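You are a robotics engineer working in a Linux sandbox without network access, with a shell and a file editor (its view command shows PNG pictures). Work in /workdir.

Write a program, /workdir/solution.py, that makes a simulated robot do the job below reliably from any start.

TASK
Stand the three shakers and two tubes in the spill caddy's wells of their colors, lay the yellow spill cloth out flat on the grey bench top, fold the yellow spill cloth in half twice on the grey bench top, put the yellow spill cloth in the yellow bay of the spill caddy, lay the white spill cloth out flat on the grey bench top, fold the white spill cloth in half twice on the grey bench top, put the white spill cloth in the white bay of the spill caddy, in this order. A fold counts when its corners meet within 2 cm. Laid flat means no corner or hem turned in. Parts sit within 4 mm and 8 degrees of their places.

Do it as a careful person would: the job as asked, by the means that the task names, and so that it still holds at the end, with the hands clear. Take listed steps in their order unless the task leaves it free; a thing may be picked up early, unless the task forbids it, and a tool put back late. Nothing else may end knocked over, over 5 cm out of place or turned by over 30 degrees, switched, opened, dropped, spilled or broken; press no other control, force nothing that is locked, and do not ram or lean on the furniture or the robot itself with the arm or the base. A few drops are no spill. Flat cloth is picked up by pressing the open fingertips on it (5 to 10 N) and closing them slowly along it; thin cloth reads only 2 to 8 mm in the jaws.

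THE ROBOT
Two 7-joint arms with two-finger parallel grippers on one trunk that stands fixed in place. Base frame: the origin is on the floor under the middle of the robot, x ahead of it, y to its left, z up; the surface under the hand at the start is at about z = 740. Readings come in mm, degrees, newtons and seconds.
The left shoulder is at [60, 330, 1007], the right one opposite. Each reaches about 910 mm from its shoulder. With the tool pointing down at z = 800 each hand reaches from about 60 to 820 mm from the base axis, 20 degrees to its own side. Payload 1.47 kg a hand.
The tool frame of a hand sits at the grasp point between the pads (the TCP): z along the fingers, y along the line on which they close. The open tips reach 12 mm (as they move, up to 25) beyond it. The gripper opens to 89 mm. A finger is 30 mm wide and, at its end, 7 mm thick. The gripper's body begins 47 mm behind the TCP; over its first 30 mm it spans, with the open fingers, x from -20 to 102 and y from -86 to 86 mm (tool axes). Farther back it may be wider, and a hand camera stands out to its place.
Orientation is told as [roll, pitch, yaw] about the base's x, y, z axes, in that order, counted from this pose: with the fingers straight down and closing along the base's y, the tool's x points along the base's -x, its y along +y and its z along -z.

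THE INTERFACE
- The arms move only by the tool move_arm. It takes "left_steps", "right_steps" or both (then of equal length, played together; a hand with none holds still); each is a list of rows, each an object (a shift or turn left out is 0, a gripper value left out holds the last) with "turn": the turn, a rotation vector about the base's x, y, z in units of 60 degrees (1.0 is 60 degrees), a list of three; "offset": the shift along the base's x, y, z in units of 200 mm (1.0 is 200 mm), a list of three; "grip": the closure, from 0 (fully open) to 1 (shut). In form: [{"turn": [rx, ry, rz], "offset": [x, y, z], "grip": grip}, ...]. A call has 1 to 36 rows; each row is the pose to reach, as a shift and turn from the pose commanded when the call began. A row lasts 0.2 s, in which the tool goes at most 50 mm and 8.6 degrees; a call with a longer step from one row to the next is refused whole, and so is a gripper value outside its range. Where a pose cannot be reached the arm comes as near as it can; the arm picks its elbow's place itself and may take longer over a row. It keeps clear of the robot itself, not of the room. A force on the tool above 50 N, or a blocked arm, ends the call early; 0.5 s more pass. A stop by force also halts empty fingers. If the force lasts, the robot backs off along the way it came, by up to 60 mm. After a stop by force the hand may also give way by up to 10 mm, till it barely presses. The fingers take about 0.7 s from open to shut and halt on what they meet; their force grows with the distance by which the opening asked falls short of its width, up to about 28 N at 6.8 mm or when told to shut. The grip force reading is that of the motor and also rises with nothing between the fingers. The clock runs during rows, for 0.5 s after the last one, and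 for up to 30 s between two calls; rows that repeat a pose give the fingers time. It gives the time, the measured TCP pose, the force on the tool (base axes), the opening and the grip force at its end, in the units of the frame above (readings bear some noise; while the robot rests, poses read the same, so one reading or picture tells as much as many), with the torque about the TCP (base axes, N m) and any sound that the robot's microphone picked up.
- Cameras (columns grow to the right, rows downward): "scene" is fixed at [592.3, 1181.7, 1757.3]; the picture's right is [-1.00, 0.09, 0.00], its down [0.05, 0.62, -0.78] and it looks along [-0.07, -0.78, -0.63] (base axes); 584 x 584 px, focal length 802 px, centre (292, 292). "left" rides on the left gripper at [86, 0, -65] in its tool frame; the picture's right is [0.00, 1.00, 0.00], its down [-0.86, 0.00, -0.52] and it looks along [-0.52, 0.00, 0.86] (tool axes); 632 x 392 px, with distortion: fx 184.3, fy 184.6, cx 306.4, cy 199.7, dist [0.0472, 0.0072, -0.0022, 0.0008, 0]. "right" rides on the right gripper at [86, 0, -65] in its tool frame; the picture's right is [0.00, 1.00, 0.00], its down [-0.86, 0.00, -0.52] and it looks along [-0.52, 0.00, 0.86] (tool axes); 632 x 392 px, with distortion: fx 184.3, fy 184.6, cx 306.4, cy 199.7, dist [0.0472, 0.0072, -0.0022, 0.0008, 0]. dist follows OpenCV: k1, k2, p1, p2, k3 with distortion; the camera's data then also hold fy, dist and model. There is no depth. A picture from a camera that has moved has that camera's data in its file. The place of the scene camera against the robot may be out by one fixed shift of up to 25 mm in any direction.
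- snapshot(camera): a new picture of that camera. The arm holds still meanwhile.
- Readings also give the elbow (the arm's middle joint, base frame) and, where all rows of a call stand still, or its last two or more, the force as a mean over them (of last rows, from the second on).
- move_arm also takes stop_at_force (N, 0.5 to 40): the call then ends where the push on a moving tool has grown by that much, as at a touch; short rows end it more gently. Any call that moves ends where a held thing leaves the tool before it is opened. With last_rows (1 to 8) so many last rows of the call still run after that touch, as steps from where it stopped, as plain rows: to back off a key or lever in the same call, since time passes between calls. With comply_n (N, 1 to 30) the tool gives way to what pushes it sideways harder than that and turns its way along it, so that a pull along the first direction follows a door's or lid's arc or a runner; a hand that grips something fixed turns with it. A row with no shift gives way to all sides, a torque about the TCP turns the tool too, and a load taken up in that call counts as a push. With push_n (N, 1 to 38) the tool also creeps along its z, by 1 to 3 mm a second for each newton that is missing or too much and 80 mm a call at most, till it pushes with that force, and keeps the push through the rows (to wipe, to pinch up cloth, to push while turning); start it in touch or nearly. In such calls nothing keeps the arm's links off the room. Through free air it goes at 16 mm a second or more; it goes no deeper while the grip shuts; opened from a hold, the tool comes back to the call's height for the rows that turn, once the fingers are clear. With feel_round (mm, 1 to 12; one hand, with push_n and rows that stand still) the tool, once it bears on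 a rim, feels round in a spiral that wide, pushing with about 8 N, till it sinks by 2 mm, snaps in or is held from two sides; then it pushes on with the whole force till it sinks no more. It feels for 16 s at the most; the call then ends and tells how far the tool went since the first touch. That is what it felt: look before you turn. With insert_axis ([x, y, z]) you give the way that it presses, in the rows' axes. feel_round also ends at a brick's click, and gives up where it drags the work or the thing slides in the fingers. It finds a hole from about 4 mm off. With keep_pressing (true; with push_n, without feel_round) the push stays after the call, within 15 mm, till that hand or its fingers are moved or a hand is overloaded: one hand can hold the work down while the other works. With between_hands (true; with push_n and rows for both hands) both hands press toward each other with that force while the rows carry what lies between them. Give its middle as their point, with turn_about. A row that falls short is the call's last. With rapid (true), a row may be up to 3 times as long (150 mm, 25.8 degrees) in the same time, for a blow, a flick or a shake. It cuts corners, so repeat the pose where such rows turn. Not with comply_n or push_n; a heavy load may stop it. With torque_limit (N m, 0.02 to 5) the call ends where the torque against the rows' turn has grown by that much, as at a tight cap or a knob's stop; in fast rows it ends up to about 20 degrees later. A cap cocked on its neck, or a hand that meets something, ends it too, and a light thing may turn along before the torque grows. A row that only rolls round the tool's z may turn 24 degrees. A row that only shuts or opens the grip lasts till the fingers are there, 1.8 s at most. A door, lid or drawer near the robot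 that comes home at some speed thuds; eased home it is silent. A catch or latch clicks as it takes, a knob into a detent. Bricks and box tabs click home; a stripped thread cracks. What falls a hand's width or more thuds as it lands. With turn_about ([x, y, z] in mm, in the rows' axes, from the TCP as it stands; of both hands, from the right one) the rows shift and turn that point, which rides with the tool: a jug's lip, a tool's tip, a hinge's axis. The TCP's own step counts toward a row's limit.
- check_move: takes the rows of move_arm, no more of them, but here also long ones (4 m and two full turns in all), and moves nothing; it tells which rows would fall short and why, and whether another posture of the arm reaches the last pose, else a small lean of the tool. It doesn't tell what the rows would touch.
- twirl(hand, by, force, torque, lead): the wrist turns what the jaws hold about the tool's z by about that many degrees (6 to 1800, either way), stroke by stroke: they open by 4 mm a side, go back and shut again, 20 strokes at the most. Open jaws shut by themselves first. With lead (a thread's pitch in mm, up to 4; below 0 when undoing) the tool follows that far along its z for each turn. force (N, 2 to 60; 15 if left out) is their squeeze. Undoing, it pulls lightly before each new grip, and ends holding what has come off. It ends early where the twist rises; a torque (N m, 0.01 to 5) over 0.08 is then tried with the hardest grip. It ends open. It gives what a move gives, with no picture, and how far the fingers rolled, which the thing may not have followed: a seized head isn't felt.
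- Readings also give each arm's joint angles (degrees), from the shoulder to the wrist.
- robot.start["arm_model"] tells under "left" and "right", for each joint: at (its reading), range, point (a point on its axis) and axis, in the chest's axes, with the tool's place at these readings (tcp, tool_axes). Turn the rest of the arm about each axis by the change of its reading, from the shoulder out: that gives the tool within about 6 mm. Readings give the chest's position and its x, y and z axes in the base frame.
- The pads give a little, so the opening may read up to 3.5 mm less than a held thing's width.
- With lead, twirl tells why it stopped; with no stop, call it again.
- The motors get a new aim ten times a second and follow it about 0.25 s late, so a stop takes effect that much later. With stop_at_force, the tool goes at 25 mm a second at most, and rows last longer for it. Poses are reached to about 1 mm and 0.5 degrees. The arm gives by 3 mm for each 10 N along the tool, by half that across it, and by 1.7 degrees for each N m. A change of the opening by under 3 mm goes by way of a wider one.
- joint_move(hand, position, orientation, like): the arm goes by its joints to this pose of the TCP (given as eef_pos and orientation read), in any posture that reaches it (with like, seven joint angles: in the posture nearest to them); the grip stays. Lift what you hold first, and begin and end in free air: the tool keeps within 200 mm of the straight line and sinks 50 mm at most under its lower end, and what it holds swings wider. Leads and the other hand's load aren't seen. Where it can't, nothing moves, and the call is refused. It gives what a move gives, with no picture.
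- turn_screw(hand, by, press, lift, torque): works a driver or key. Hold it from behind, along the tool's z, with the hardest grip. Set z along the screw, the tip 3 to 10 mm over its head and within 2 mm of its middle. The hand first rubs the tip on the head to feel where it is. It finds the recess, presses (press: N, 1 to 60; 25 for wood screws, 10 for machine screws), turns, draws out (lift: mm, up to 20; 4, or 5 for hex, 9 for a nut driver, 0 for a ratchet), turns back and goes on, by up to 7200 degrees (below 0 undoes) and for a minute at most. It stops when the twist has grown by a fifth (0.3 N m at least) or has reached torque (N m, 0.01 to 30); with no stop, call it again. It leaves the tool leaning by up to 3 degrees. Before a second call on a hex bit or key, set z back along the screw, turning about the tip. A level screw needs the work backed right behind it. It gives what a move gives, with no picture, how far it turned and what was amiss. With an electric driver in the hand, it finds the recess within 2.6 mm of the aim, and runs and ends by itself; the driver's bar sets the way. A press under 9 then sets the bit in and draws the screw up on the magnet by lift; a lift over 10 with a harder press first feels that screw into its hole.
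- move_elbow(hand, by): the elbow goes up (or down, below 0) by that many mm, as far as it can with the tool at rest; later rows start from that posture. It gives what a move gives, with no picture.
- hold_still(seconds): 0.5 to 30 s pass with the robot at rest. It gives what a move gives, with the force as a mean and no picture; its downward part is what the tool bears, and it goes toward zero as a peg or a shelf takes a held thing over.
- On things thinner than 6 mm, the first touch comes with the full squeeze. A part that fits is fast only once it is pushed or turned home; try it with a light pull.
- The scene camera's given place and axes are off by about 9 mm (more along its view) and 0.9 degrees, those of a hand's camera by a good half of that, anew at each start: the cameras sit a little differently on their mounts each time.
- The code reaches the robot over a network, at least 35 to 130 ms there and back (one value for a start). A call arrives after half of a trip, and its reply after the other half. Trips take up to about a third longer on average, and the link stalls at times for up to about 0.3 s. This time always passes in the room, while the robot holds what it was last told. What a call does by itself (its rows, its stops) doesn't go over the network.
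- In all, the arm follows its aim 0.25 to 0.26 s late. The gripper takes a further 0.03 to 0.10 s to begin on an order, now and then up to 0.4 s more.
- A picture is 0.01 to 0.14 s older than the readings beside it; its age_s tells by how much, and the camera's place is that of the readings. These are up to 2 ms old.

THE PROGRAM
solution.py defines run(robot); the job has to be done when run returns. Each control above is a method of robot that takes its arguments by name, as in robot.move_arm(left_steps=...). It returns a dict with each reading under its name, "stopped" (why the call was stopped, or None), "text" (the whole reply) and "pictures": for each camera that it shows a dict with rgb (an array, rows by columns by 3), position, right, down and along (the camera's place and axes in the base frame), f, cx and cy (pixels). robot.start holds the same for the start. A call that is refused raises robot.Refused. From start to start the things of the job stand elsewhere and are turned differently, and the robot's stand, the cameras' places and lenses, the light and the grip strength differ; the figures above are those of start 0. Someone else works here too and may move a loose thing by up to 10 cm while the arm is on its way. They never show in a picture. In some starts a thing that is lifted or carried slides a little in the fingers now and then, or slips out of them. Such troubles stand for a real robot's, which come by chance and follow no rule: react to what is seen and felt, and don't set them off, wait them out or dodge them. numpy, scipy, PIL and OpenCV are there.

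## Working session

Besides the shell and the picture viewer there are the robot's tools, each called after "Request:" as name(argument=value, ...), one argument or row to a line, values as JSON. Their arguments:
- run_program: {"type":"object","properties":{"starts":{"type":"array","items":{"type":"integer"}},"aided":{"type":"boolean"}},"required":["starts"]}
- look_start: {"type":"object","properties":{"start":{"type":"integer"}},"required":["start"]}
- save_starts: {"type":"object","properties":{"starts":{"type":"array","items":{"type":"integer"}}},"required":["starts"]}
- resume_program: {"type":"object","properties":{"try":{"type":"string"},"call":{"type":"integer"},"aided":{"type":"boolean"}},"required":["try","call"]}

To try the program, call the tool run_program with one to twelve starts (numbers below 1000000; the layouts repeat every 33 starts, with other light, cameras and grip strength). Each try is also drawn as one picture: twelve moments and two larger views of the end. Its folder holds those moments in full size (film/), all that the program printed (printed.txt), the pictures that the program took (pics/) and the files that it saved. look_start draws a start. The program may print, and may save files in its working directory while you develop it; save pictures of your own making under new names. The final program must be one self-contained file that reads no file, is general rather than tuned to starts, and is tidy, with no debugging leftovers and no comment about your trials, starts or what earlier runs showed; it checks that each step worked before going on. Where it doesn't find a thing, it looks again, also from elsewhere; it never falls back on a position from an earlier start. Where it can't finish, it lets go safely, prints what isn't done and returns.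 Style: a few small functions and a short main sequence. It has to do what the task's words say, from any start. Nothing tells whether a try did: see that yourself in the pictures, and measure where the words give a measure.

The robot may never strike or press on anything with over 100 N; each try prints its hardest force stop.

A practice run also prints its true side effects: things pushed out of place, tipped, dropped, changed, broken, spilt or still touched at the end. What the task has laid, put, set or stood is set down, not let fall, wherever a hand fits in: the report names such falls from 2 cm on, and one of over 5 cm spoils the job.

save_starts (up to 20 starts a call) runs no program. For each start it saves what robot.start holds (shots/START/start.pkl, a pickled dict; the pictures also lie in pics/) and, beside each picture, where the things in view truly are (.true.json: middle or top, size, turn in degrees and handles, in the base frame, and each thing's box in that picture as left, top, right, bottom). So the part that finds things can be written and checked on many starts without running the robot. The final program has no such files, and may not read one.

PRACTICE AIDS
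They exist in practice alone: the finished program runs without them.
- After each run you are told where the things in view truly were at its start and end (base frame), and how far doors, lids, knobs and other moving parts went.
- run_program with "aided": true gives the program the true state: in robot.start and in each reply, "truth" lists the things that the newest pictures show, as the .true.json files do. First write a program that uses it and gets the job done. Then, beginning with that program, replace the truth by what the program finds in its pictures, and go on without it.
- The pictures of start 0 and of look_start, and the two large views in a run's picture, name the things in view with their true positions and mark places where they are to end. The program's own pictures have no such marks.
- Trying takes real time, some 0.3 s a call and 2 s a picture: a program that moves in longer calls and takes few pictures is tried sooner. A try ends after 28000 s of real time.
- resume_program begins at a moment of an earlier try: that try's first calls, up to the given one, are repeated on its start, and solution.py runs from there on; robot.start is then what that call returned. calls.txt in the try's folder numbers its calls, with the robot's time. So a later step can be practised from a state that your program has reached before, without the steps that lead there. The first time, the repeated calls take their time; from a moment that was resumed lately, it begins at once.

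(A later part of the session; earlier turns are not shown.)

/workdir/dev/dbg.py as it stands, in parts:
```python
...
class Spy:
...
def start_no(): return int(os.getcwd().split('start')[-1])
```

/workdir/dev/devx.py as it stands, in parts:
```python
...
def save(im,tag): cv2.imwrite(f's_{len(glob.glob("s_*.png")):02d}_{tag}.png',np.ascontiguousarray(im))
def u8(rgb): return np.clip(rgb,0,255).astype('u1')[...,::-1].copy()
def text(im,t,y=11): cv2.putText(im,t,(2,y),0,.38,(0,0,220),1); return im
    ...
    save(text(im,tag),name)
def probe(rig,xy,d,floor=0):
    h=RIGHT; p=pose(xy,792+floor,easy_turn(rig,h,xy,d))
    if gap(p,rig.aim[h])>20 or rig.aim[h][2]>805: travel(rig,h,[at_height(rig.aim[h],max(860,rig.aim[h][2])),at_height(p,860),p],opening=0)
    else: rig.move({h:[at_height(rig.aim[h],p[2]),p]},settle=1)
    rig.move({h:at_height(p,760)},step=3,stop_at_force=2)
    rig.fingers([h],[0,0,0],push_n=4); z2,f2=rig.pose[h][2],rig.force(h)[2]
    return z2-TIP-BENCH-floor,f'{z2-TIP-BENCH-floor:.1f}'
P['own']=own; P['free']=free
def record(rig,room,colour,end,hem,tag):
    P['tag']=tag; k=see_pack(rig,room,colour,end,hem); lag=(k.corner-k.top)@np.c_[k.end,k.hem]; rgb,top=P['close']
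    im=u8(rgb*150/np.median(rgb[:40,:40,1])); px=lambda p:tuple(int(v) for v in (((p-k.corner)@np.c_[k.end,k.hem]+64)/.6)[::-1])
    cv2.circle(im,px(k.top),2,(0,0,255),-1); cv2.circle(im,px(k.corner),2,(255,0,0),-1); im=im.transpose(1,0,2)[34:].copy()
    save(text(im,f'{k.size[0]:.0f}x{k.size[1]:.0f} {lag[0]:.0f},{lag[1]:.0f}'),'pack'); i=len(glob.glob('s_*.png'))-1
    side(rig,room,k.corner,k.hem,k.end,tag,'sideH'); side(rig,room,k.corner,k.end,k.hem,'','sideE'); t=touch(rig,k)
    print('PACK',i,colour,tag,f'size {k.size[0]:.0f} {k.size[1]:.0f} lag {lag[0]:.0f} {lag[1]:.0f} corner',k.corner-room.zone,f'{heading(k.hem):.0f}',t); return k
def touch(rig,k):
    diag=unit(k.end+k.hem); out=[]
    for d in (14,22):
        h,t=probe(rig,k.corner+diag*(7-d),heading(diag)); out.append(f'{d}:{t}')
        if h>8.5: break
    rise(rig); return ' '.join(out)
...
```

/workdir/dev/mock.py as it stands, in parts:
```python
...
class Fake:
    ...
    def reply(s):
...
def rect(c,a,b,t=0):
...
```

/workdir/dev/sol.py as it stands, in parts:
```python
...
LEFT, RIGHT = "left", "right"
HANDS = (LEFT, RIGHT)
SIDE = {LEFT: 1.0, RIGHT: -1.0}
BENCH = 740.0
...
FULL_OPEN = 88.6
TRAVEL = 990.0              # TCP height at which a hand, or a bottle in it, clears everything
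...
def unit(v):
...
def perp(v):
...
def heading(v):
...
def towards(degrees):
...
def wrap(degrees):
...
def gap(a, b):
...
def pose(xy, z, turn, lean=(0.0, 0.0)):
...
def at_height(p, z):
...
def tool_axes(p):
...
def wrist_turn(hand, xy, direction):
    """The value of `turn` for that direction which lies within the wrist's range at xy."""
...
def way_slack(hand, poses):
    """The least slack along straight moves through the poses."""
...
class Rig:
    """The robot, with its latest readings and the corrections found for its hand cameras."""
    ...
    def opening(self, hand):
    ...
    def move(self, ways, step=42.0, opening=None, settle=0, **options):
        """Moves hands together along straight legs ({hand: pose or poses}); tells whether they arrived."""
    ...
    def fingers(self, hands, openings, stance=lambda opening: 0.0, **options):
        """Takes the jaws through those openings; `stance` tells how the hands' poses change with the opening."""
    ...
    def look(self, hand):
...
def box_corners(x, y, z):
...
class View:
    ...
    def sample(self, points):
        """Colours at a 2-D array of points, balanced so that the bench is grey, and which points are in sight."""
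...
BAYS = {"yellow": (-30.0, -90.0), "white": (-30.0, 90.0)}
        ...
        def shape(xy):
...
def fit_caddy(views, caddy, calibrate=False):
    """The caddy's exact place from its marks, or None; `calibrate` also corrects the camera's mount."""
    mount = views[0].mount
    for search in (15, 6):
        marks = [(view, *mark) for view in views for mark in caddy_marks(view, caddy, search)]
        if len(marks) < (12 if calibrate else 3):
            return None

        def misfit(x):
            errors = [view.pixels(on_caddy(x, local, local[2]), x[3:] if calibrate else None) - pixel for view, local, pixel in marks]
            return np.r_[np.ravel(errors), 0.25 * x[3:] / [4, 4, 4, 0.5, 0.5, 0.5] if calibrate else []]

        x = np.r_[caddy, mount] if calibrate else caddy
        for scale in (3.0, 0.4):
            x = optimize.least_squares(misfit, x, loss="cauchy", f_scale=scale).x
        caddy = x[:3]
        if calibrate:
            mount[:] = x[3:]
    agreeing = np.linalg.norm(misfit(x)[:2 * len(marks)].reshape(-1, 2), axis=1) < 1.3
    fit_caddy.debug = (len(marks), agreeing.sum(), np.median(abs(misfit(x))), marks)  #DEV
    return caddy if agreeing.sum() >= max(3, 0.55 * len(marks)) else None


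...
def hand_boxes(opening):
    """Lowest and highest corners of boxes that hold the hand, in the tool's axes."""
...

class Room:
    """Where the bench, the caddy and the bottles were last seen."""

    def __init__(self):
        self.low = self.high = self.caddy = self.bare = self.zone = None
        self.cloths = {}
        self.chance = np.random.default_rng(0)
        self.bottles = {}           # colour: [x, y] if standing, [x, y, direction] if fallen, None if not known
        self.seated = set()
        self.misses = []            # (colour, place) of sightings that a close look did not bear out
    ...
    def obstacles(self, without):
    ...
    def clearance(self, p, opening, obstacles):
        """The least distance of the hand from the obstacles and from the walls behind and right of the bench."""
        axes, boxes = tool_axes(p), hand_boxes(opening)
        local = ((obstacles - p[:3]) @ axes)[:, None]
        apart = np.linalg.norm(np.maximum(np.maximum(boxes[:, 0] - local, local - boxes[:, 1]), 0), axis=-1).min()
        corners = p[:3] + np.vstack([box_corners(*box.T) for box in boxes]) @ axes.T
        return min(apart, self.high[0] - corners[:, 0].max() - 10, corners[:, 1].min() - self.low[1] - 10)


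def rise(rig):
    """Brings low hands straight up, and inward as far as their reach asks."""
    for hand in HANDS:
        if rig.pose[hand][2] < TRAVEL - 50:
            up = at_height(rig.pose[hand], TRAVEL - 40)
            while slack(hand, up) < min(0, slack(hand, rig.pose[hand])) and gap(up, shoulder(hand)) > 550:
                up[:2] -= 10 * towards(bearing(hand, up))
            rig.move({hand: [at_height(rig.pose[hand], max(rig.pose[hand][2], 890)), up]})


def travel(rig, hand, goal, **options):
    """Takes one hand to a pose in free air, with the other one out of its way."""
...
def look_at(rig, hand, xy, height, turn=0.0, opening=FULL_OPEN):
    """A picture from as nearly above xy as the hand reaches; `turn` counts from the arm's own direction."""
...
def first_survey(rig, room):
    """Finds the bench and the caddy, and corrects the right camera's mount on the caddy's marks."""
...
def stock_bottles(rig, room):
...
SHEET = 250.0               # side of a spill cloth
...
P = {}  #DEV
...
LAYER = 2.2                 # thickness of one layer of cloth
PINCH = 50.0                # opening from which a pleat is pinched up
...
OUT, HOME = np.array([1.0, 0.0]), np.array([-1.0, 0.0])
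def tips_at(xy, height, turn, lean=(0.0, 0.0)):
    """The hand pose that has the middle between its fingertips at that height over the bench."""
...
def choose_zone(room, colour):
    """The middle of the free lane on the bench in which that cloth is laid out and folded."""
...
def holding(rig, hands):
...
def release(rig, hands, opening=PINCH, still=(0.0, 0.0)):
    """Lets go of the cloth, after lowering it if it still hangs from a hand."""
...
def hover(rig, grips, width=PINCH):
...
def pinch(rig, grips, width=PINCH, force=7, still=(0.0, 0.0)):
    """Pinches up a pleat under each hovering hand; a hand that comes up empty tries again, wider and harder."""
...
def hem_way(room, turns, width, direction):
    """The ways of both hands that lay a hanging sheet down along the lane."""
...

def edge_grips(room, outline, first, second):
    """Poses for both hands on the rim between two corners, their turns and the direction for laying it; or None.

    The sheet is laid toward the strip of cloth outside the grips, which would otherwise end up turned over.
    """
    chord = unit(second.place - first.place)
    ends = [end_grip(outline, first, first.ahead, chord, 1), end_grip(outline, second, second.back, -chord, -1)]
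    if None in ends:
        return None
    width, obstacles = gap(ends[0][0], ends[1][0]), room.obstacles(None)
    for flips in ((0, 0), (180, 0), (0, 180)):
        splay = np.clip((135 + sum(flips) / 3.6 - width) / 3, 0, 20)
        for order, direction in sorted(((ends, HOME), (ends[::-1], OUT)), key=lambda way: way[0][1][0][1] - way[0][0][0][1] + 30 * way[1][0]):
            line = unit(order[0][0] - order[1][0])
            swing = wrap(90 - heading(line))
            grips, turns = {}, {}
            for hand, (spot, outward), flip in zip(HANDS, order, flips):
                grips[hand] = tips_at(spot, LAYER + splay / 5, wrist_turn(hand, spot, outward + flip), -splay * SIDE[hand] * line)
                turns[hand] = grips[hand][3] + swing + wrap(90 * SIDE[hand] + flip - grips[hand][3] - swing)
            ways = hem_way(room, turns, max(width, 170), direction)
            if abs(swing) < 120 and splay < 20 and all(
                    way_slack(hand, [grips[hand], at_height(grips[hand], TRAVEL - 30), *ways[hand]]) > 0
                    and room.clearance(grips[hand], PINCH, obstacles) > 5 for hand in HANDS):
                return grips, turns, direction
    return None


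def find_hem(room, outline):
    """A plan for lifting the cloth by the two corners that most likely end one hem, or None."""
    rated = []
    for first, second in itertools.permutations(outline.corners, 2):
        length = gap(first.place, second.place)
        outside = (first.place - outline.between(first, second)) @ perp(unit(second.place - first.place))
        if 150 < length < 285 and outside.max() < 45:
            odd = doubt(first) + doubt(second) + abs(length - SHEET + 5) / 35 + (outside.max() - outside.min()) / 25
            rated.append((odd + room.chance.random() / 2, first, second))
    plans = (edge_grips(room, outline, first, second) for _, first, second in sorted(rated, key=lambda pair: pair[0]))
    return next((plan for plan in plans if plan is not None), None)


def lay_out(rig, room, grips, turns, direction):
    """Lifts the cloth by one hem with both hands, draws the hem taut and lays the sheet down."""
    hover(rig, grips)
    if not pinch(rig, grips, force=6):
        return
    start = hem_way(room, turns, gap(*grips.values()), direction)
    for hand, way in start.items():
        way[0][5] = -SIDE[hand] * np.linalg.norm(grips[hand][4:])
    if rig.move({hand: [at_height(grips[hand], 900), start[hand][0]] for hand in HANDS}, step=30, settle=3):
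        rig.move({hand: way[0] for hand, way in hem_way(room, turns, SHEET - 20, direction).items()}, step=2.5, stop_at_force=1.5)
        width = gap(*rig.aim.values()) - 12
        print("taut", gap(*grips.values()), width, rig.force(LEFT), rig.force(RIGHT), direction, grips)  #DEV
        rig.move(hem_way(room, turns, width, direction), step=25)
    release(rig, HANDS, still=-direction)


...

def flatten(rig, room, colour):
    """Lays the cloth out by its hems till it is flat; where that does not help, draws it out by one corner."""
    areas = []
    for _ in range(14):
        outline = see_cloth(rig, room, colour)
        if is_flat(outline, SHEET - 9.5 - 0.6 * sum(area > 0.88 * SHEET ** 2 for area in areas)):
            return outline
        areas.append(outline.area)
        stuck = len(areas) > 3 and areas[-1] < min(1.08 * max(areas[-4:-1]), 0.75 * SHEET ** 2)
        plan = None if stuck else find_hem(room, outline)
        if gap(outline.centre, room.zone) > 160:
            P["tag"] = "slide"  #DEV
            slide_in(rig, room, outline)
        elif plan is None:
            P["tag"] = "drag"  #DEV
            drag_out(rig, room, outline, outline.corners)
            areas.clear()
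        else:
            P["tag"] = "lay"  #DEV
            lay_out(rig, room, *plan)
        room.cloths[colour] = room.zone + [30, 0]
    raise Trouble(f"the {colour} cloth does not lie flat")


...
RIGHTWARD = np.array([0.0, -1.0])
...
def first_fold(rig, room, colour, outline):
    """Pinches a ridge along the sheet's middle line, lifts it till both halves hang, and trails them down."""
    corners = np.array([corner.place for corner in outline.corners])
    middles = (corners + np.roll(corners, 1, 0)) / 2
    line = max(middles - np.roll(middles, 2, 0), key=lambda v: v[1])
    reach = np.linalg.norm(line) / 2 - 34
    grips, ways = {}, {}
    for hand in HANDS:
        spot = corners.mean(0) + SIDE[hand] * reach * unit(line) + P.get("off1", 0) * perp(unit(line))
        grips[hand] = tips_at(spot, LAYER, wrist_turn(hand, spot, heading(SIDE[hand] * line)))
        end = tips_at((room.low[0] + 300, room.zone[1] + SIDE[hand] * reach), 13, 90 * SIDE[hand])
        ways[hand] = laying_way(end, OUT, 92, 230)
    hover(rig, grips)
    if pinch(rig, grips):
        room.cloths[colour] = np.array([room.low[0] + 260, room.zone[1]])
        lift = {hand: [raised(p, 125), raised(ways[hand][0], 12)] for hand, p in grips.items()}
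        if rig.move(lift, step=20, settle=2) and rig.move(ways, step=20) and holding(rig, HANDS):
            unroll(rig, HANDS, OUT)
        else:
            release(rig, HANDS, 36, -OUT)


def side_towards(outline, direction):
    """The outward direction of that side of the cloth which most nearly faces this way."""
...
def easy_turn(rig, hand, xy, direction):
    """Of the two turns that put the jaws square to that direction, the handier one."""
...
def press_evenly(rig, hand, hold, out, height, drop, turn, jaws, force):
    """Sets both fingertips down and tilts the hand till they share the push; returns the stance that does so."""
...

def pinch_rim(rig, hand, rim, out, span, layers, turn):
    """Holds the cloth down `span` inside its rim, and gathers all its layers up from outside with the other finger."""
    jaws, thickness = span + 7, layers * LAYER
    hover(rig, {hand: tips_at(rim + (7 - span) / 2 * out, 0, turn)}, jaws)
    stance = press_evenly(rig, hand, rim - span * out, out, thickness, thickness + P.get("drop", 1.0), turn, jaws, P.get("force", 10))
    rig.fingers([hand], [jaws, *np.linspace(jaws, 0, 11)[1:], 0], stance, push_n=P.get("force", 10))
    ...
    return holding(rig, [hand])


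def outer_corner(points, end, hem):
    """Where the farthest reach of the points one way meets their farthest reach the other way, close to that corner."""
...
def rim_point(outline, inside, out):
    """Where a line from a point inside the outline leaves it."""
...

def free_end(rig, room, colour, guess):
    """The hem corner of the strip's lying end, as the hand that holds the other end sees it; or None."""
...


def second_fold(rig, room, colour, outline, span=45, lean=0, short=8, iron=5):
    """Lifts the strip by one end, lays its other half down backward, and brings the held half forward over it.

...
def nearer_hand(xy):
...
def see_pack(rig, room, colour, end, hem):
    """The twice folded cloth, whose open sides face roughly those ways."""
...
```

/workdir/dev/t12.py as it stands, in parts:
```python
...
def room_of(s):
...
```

```bash
cd /workdir; python3 - <<'E'
import cv2,glob,numpy as np
ims=[cv2.imread(f) for f in sorted(glob.glob('runs/020_start1*/s_*_strip.png'))]; ims=[i for i in ims if i.shape[1]>100]; print(len(ims))
R=[]
for s,ks in (('148',(4,8)),('148',(17,21)),('151',(17,21)),('152',(4,8)),('154',(4,8)),('159',(17,21)),('157',(17,21)),('155',(4,8))):
    r=[cv2.imread(glob.glob(f'runs/020_start{s}/s_{k:02d}_*')[0]) for k in ks]; R.append(np.vstack([np.hstack(r)]))
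top=np.vstack([np.hstack(R[:4]),np.hstack(R[4:])])
b=[cv2.imread(f) for f in sorted(glob.glob('runs/020_start1*/s_*_bay.png'))]; b=[cv2.resize(i,(178,178),interpolation=cv2.INTER_AREA) for i in b][:18]
bb=np.vstack([np.hstack(b[i:i+6]) for i in (0,6,12)]); W=max(top.shape[1],bb.shape[1]); pad=lambda i:np.pad(i,((0,2),(0,W-i.shape[1]),(0,0)))
cv2.imwrite('dev/view/a.png',np.vstack([pad(top),pad(bb)]+([pad(np.hstack(ims[:3]))] if ims else [])))
E
```

```text
9
```

View /workdir/dev/view/a.png

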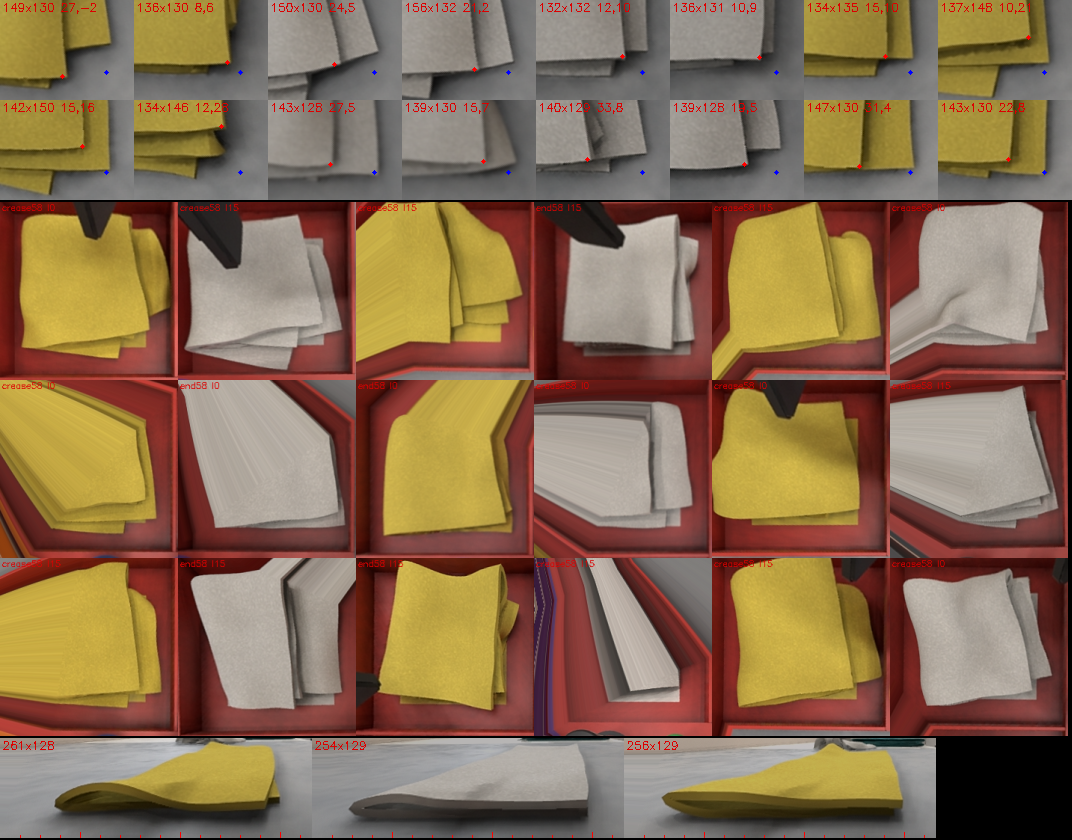

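```bash
cd /workdir; cp -r dev/parts dev/parts_020; python3 - <<'E'
import re
def cut(s,name):
    m=re.search(r'^def '+name+r'\(.*?(?=^\n\n(?:def |[A-Z#])|\Z)',s,re.S|re.M); return m.group(0)
s=open('dev/parts/40_room.py').read()
s=s.replace('''class Room:
''','''def hand_distance(p, opening, points):
    """The least distance of a hand in that pose from the points."""
    boxes, local = hand_boxes(opening), ((points - p[:3]) @ tool_axes(p))[:, None]
    return np.linalg.norm(np.maximum(np.maximum(boxes[:, 0] - local, local - boxes[:, 1]), 0), axis=-1).min()


def hand_points(p, opening):
    """Points all over a hand in that pose."""
    return p[:3] + np.vstack([box_corners(*np.linspace(*box, 5).T) for box in hand_boxes(opening)]) @ tool_axes(p).T


class Room:
''')
a=s.index("        axes, boxes = tool_axes(p), hand_boxes(opening)"); b=s.index("def rise(")
s=s[:a]+'''        points = hand_points(p, opening)
        return min(hand_distance(p, opening, obstacles), self.high[0] - points[:, 0].max() - 10, points[:, 1].min() - self.low[1] - 10)


'''+s[b:]
open('dev/parts/40_room.py','w').write(s)
s=open('dev/parts/70_cloth.py').read()
s=s.replace('''def edge_grips(''','''def swing_round(grips, ends):
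    """Ways of both hands up from their grips and on to those poses, in which the line between them turns evenly."""
    first, last = (np.array([at_height(grips[hand], 900) for hand in HANDS]), np.array([ends[hand] for hand in HANDS]))
    before, after = (pair[0, :2] - pair[1, :2] for pair in (first, last))
    ways = {hand: [] for hand in HANDS}
    for share in np.linspace(0, 1, 5):
        pair = first + share * (last - first)
        half = towards(heading(before) + share * wrap(heading(after) - heading(before))) * np.interp(share, (0, 1), (gap(*first), gap(*last))) / 2
        for hand, p in zip(HANDS, pair):
            ways[hand].append(pose(pair[:, :2].mean(axis=0) + SIDE[hand] * half, *p[2:4], p[4:]))
    return ways


def edge_grips(''')
a=s.index("            ways = hem_way(room, turns, max(width, 170), direction)"); b=s.index("    return None\n\n\ndef find_hem")
s=s[:a]+'''            ways = hem_way(room, turns, max(width, 170), direction)
            lifts = swing_round(grips, {hand: way[0] - [0, 0, 0, 0, 0, SIDE[hand] * splay] for hand, way in ways.items()})
            if abs(swing) < 120 and splay < 20 and all(
                    way_slack(hand, [at_height(grips[hand], TRAVEL - 30), grips[hand], *lifts[hand], *ways[hand]]) > 0
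                    and room.clearance(grips[hand], PINCH, obstacles) > 5 for hand in HANDS) and all(
                    hand_distance(left, PINCH, hand_points(right, PINCH)) > 4 for left, right in zip(*lifts.values())):
                return grips, turns, direction
'''+s[b:]
s=s.replace("rig.move({hand: [at_height(grips[hand], 900), start[hand][0]] for hand in HANDS}, step=30, settle=3)","rig.move(swing_round(grips, {hand: way[0] for hand, way in start.items()}), step=30, settle=3)")
s=s.replace('''def find_hem(room, outline):
    """A plan for lifting the cloth by the two corners that most likely end one hem, or None."""''','''def find_hem(room, outline, facing):
    """A plan for lifting the cloth by the two corners that most likely end one hem, or None.

    `facing` is the side on which a hem is known to lie, or zero.
    """''')
s=s.replace("            rated.append((odd + room.chance.random() / 2, first, second))","            rated.append((odd + 4 * facing @ perp(unit(second.place - first.place)) + room.chance.random() / 2, first, second))")
s=s.replace("def flatten(rig, room, colour):","def flatten(rig, room, colour, facing=np.zeros(2)):").replace("    for _ in range(14):\n        outline = see","    for attempt in range(14):\n        outline = see").replace("find_hem(room, outline)\n","find_hem(room, outline, facing * (attempt == 0))\n")
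open('dev/parts/70_cloth.py','w').write(s)
s=open('dev/parts/80_fold.py').read()
s=s.replace("wrist_turn(hand, spot, heading(SIDE[hand] * line)))","wrist_turn(hand, spot, heading(SIDE[hand] * line) + P.get('skew', 0)))")
s=s.replace(cut(s,'pinch_rim'),'''def pinch_rim(rig, hand, rim, out, span, layers, turn, ledge=False):
    """Holds the cloth down `span` inside its rim, and gathers all its layers up with the other finger.

    That finger starts on the bench, or on the ledge by which the lowest layer stands out.
    """
    jaws, thickness = span + (-6 if ledge else 7), layers * LAYER
    hover(rig, {hand: tips_at(rim + (jaws / 2 - span) * out, 0, turn)}, jaws)
    stance = press_evenly(rig, hand, rim - span * out, out, thickness, thickness + 1 - 3.3 * ledge, turn, jaws, 10)
    rig.fingers([hand], [jaws, *np.linspace(jaws, 0, 11)[1:], 0, 0], stance, push_n=10)
    print("RIM", span, layers, rig.opening(hand), rig.reply[hand + "_grip_force"])  #DEV
    return holding(rig, [hand])
''')
s=s.replace(cut(s,'free_end')+'\n\n','')
s=s.replace(cut(s,'second_fold'),'''def second_fold(rig, outline, span=45, ledge=False, aside=0, over=0, lean=38, height=26):
    """Takes the strip by its right end and turns it over onto the left end."""
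    out, hem = side_towards(outline, RIGHTWARD), side_towards(outline, HOME)
    corners = [outer_corner(outline.points, way, hem) for way in (out, -out)]
    rim = rim_point(outline, corners[0] - (SHEET / 4 - aside) * hem - 40 * out, out)
    goal = corners[1] - (SHEET / 4 - aside) * hem + (span + 5 - over) * out
    turn = easy_turn(rig, LEFT, rim, heading(out))
    if pinch_rim(rig, LEFT, rim, out, span, 2, turn, ledge):
        P["own"](rig, LEFT, "pinched")  #DEV
        start = rim - (span - 5) * out
        arc = ((0.03, 28, -0.2), (0.23, 58, 0.15), (0.5, 68, 0.5), (0.8, 55, 0.8), (1, height, 1))
        rig.move({LEFT: [tips_at(start + along * (goal - start), up, turn, out * lean * share) for along, up, share in arc]}, step=14, settle=2)
        P["own"](rig, LEFT, "end")  #DEV
    release(rig, [LEFT], 42, out * math.cos(math.radians(lean)))


def unfold(rig, pack):
    """Turns the upper half of a pack back over its second fold."""
    start = pack.top - 32 * pack.end - 70 * pack.hem
    turn = easy_turn(rig, RIGHT, start, heading(pack.end))
    grip = {RIGHT: tips_at(start, 4 * LAYER, turn)}
    hover(rig, grip)
    if pinch(rig, grip, force=9):
        arc = ((5, 35, 0), (50, 70, 10), (110, 65, 25), (160, 35, 35), (185, 18, 35))
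        rig.move({RIGHT: [tips_at(start - back * pack.end, up, turn, lean * pack.end) for back, up, lean in arc]}, step=18)
        release(rig, [RIGHT], PINCH, 0.8 * pack.end)
''')
open('dev/parts/80_fold.py','w').write(s)
s=open('dev/devx.py').read()
s=s.replace(cut(s.replace('\ndef probe','\n\n\ndef probe'),'side'),'''def side_pose(room,corner,face,along):
    best=[]; ob=room.obstacles(None)
    for h in HANDS:
        for sw in (0,15,-15,30,-30):
            f=towards(heading(face)+sw); xy=corner-20*f-12*along; p=pose(xy,BENCH+62,wrist_turn(h,xy,heading(f)),-45*f)
            if way_slack(h,[p,at_height(p,860)])>0 and room.clearance(p,FULL_OPEN,ob)>6: best.append((abs(sw)+10*(h==LEFT),h,p))
    return min(best,key=lambda b:b[0])[1:] if best else (None,None)
def side(rig,room,corner,face,along,tag,name):
    """rectified low view of the side that faces `face`; the corner is on the right"""
    hd,p=side_pose(room,corner,face,along)
    if hd is None: print('NOSIDE',name); save(np.zeros((100,312,3),'u1'),name); return
    travel(rig,hd,[pose(p,900,p[3],p[4:]/2),at_height(p,840),p],opening=FULL_OPEN); v=rig.look(hd); rig.move({hd:[at_height(p,850),pose(p,900,p[3],p[4:]/2)]})
    a=np.arange(-140,16,.5); h=np.arange(42,-8,-.5); pts=np.dstack([corner+a[None,:,None]*along+0*h[:,None,None],BENCH+h[:,None]+0*a]); rgb=v.sample(pts)[0]
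    im=u8(rgb*175/np.percentile(rgb[...,1],95))
    for t in range(-130,11,10): im[-3-3*(t%50==0):,int((t+140)*2)]=(0,0,255)
    save(text(im,tag),name)
''')
a=s.index('def record'); b=s.index('def touch')
s=s[:a]+'''def top_pic(k):
    lag=(k.corner-k.top)@np.c_[k.end,k.hem]; rgb,top=P['close']
    im=u8(rgb*150/np.median(rgb[:40,:40,1])); px=lambda p:tuple(int(v) for v in (((p-k.corner)@np.c_[k.end,k.hem]+64)/.6)[::-1])
    cv2.circle(im,px(k.top),2,(0,0,255),-1); cv2.circle(im,px(k.corner),2,(255,0,0),-1); im=im.transpose(1,0,2)[34:].copy()
    save(text(im,f'{k.size[0]:.0f}x{k.size[1]:.0f} {lag[0]:.0f},{lag[1]:.0f}'),'pack'); return len(glob.glob('s_*.png'))-1,lag
def record(rig,room,colour,end,hem,tag,ref=None,ends=True):
    P['tag']=tag; k=see_pack(rig,room,colour,end,hem); i,lag=top_pic(k)
    side(rig,room,k.corner,k.hem,k.end,tag,'sideH')
    if ends: side(rig,room,k.corner,k.end,k.hem,'','sideE')
    else: save(np.zeros((100,312,3),'u1'),'sideE')
    t=touch(rig,k) if np.linalg.norm(lag)<30 else ''; rise(rig)
    print('PACK',i,colour,tag,f'size {k.size[0]:.0f} {k.size[1]:.0f} lag {lag[0]:.0f} {lag[1]:.0f} moved',None if ref is None else ((k.corner-ref)@np.c_[k.end,k.hem]).round(),t); return k
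'''+s[b:]
s=s.replace("h=RIGHT; p=pose(xy,792","h=nearer_hand(xy); p=pose(xy,792")
open('dev/devx.py','w').write(s)
E
cat > solution.py <<'E'
import sys; sys.path.insert(0,'/workdir/dev')
from sol import *
from dbg import *
from devx import *
END=1
GRIPS=[dict(span=52,ledge=True),dict(span=52,ledge=True,aside=22),dict(span=50),dict(span=46,aside=15)]
def cycle(rig,room,colour,n,j):
    o=flatten(rig,room,colour,HOME*(j>0)); print('FLAT')
    P['skew']=(8,14,20)[(n+j)%3]; first_fold(rig,room,colour,o); P['tag']='fold1'; k=see_pack(rig,room,colour,RIGHTWARD,HOME); i,lag=top_pic(k); o=k.outline
    print('STRIP',i,P['skew'],f'{k.size[0]:.0f} {k.size[1]:.0f} ledge {lag[0]:.0f} {lag[1]:.0f}',[round(c.angle) for c in o.corners])
    if not (240<k.size[0]<285 and k.size[1]<145): print('BADFOLD1'); return False
    ref=outer_corner(o.points,-k.end,k.hem); side(rig,room,ref,k.hem,-k.end,f"skew {P['skew']}",'strip')
    s=float(np.clip(lag[0],0,22)); v=dict(GRIPS[(n//3+j)%4],over=round(s))
    if s<6: v['ledge']=False
    tag=f"k{P['skew']} "+' '.join(f'{a[0]}{int(b)}' for a,b in v.items()); print('TRY',tag)
    second_fold(rig,o,**v); room.cloths[colour]=ref+60*k.end-60*k.hem; k=record(rig,room,colour,-k.end,k.hem,tag,ref)
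    if max(k.size)<170: unfold(rig,k); room.cloths[colour]=k.outline.centre-70*k.end
    P['tag']='undo'; return True
def run(robot):
    np.set_printoptions(precision=1,suppress=True,linewidth=250)
    if time.time()>END: return
    s=Spy(robot); s.stop=END; rig=Rig(s); room=Room(); n=start_no()
    try:
        first_survey(rig,room)
        print('bench',room.low,room.high,'caddy',room.caddy,'mount',rig.mount[RIGHT])
        stock_bottles(rig,room); print('BOTTLES DONE')
        choose_zone(room,'yellow'); print('zone',room.zone); P['tag']='first'
        for j in range(9): cycle(rig,room,'yellow',n,j); rise(rig)
    except Exception: print(traceback.format_exc())
E
sh dev/build.sh; cat > dev/t17.py <<'E'
from mock import *
import tempfile,io,contextlib,sol; os.chdir(tempfile.mkdtemp()); np.set_printoptions(precision=0,suppress=True,linewidth=200)
sys.path.insert(0,'/workdir'); import solution as S
def fake_see(rig,room,colour):
    t=P.get('tag'); sol.look_at(rig,RIGHT,room.zone,1120)
    if t=='undo': P['tag']='x'; return rect(np.array([room.low[0]+260,room.zone[1]]),128,254,2)
    return rect(room.zone,249,249,4) if t in('first','lay') else rect(np.array([room.low[0]+260,room.zone[1]]),128,264,2) if t in ('fold1','shear') else rect(room.zone+[60,65],128,131,3)
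sol.see_cloth=S.see_cloth=fake_see
real=sol.top_corner
def tc(v,c,e,h): real(v,c,e,h); return c-12*e-4*h
sol.top_corner=devx.top_corner=tc
for s in (28,23,10,5,12,9,17,19):
  for ci,col in enumerate(BAYS):
    r=room_of(s); choose_zone(r,col); f=Fake(); rig=Rig(f)
    with contextlib.redirect_stdout(io.StringIO()) as o:
        P['tag']=('first','undo')[ci]; k=S.cycle(rig,r,col,s,ci)
    print(s,col,k,r.zone,f.n,len(f.low),min([w for w in f.low if w[0]==RIGHT],key=lambda w:w[2],default=0),min([w for w in f.low if w[0]==LEFT],key=lambda w:w[2],default=0),[l[:60] for l in o.getvalue().split('\n') if l.startswith(('bay','NO','taut'))])
E
cd dev; python3 t17.py
```

```text
28 yellow True [404. 132.] 58 0 0 0 []
28 white True [404. 146.] 71 1 ('right', array([473., 233., 960.,   3.,   0.,  -0.]), -8) 0 ["taut 211.15113171175895 218.0 [0 0 0] [0 0 0] [-1.  0.] {'le"]
23 yellow True [454.  20.] 56 0 0 0 []
23 white True [454.  20.] 69 0 0 0 ["taut 211.15113171175915 218.0 [0 0 0] [0 0 0] [-1.  0.] {'le"]
10 yellow True [404.  18.] 52 0 0 0 []
10 white True [404.  20.] 65 0 0 0 ["taut 211.15113171175898 218.0 [0 0 0] [0 0 0] [-1.  0.] {'le"]
5 yellow True [404.  54.] 57 0 0 0 []
5 white True [404.  54.] 70 0 0 0 ['taut 211.15113171175898 218.00000000000003 [0 0 0] [0 0 0] [']
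12 yellow True [404. -32.] 53 0 0 0 []
12 white True [404.  20.] 65 0 0 0 ["taut 211.15113171175898 218.0 [0 0 0] [0 0 0] [-1.  0.] {'le"]
9 yellow True [404. 110.] 57 0 0 0 []
9 white True [404. 180.] 71 30 ('right', array([473., 267., 960.,   3.,   0.,  -0.]), -34) ('left', array([289., 289., 772.,  90.,   0.,  -0.]), -8) ["taut 211.15113171175895 218.0 [0 0 0] [0 0 0] [-1.  0.] {'le"]
17 yellow True [454.  42.] 56 0 0 0 []
17 white True [454.  42.] 69 0 0 0 ["taut 211.15113171175915 218.0 [0 0 0] [0 0 0] [-1.  0.] {'le"]
19 yellow True [454.  90.] 57 0 0 0 []
19 white True [454.  90.] 70 0 0 0 ["taut 211.15113171175912 218.0 [0 0 0] [0 0 0] [-1.  0.] {'le"]
```

```bash
cd /workdir; ls; ls dev dev/parts; wc -l dev/parts/*.py solution.py
```

```text
dev
pics
runs
shots
solution.py
start0
dev:
70_cloth_run014.py.txt
__pycache__
build.sh
cl0.py
dbg.py
devx.py
lab016.py
lab017.py
lab019.py
lab020.py
lg.sh
mock.py
mont.py
off.py
packs.py
parts
parts_015
parts_016
parts_019
parts_020
rig0.py
rows.py
sim
sol.py
strip.py
t1.py
t10.py
t11.py
t12.py
t13.py
t14.py
t15.py
t16.py
t17.py
t18.py
t19.py
t2.py
t3.py
t4.py
t5.py
t6.py
t7.py
t8.py
t9.py
view

dev/parts:
10_core.py
20_view.py
30_find.py
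40_room.py
50_bottles.py
60_outline.py
70_cloth.py
80_fold.py
  211 dev/parts/10_core.py
  159 dev/parts/20_view.py
  188 dev/parts/30_find.py
  170 dev/parts/40_room.py
  250 dev/parts/50_bottles.py
  112 dev/parts/60_outline.py
  266 dev/parts/70_cloth.py
  233 dev/parts/80_fold.py
   29 solution.py
 1618 total
```

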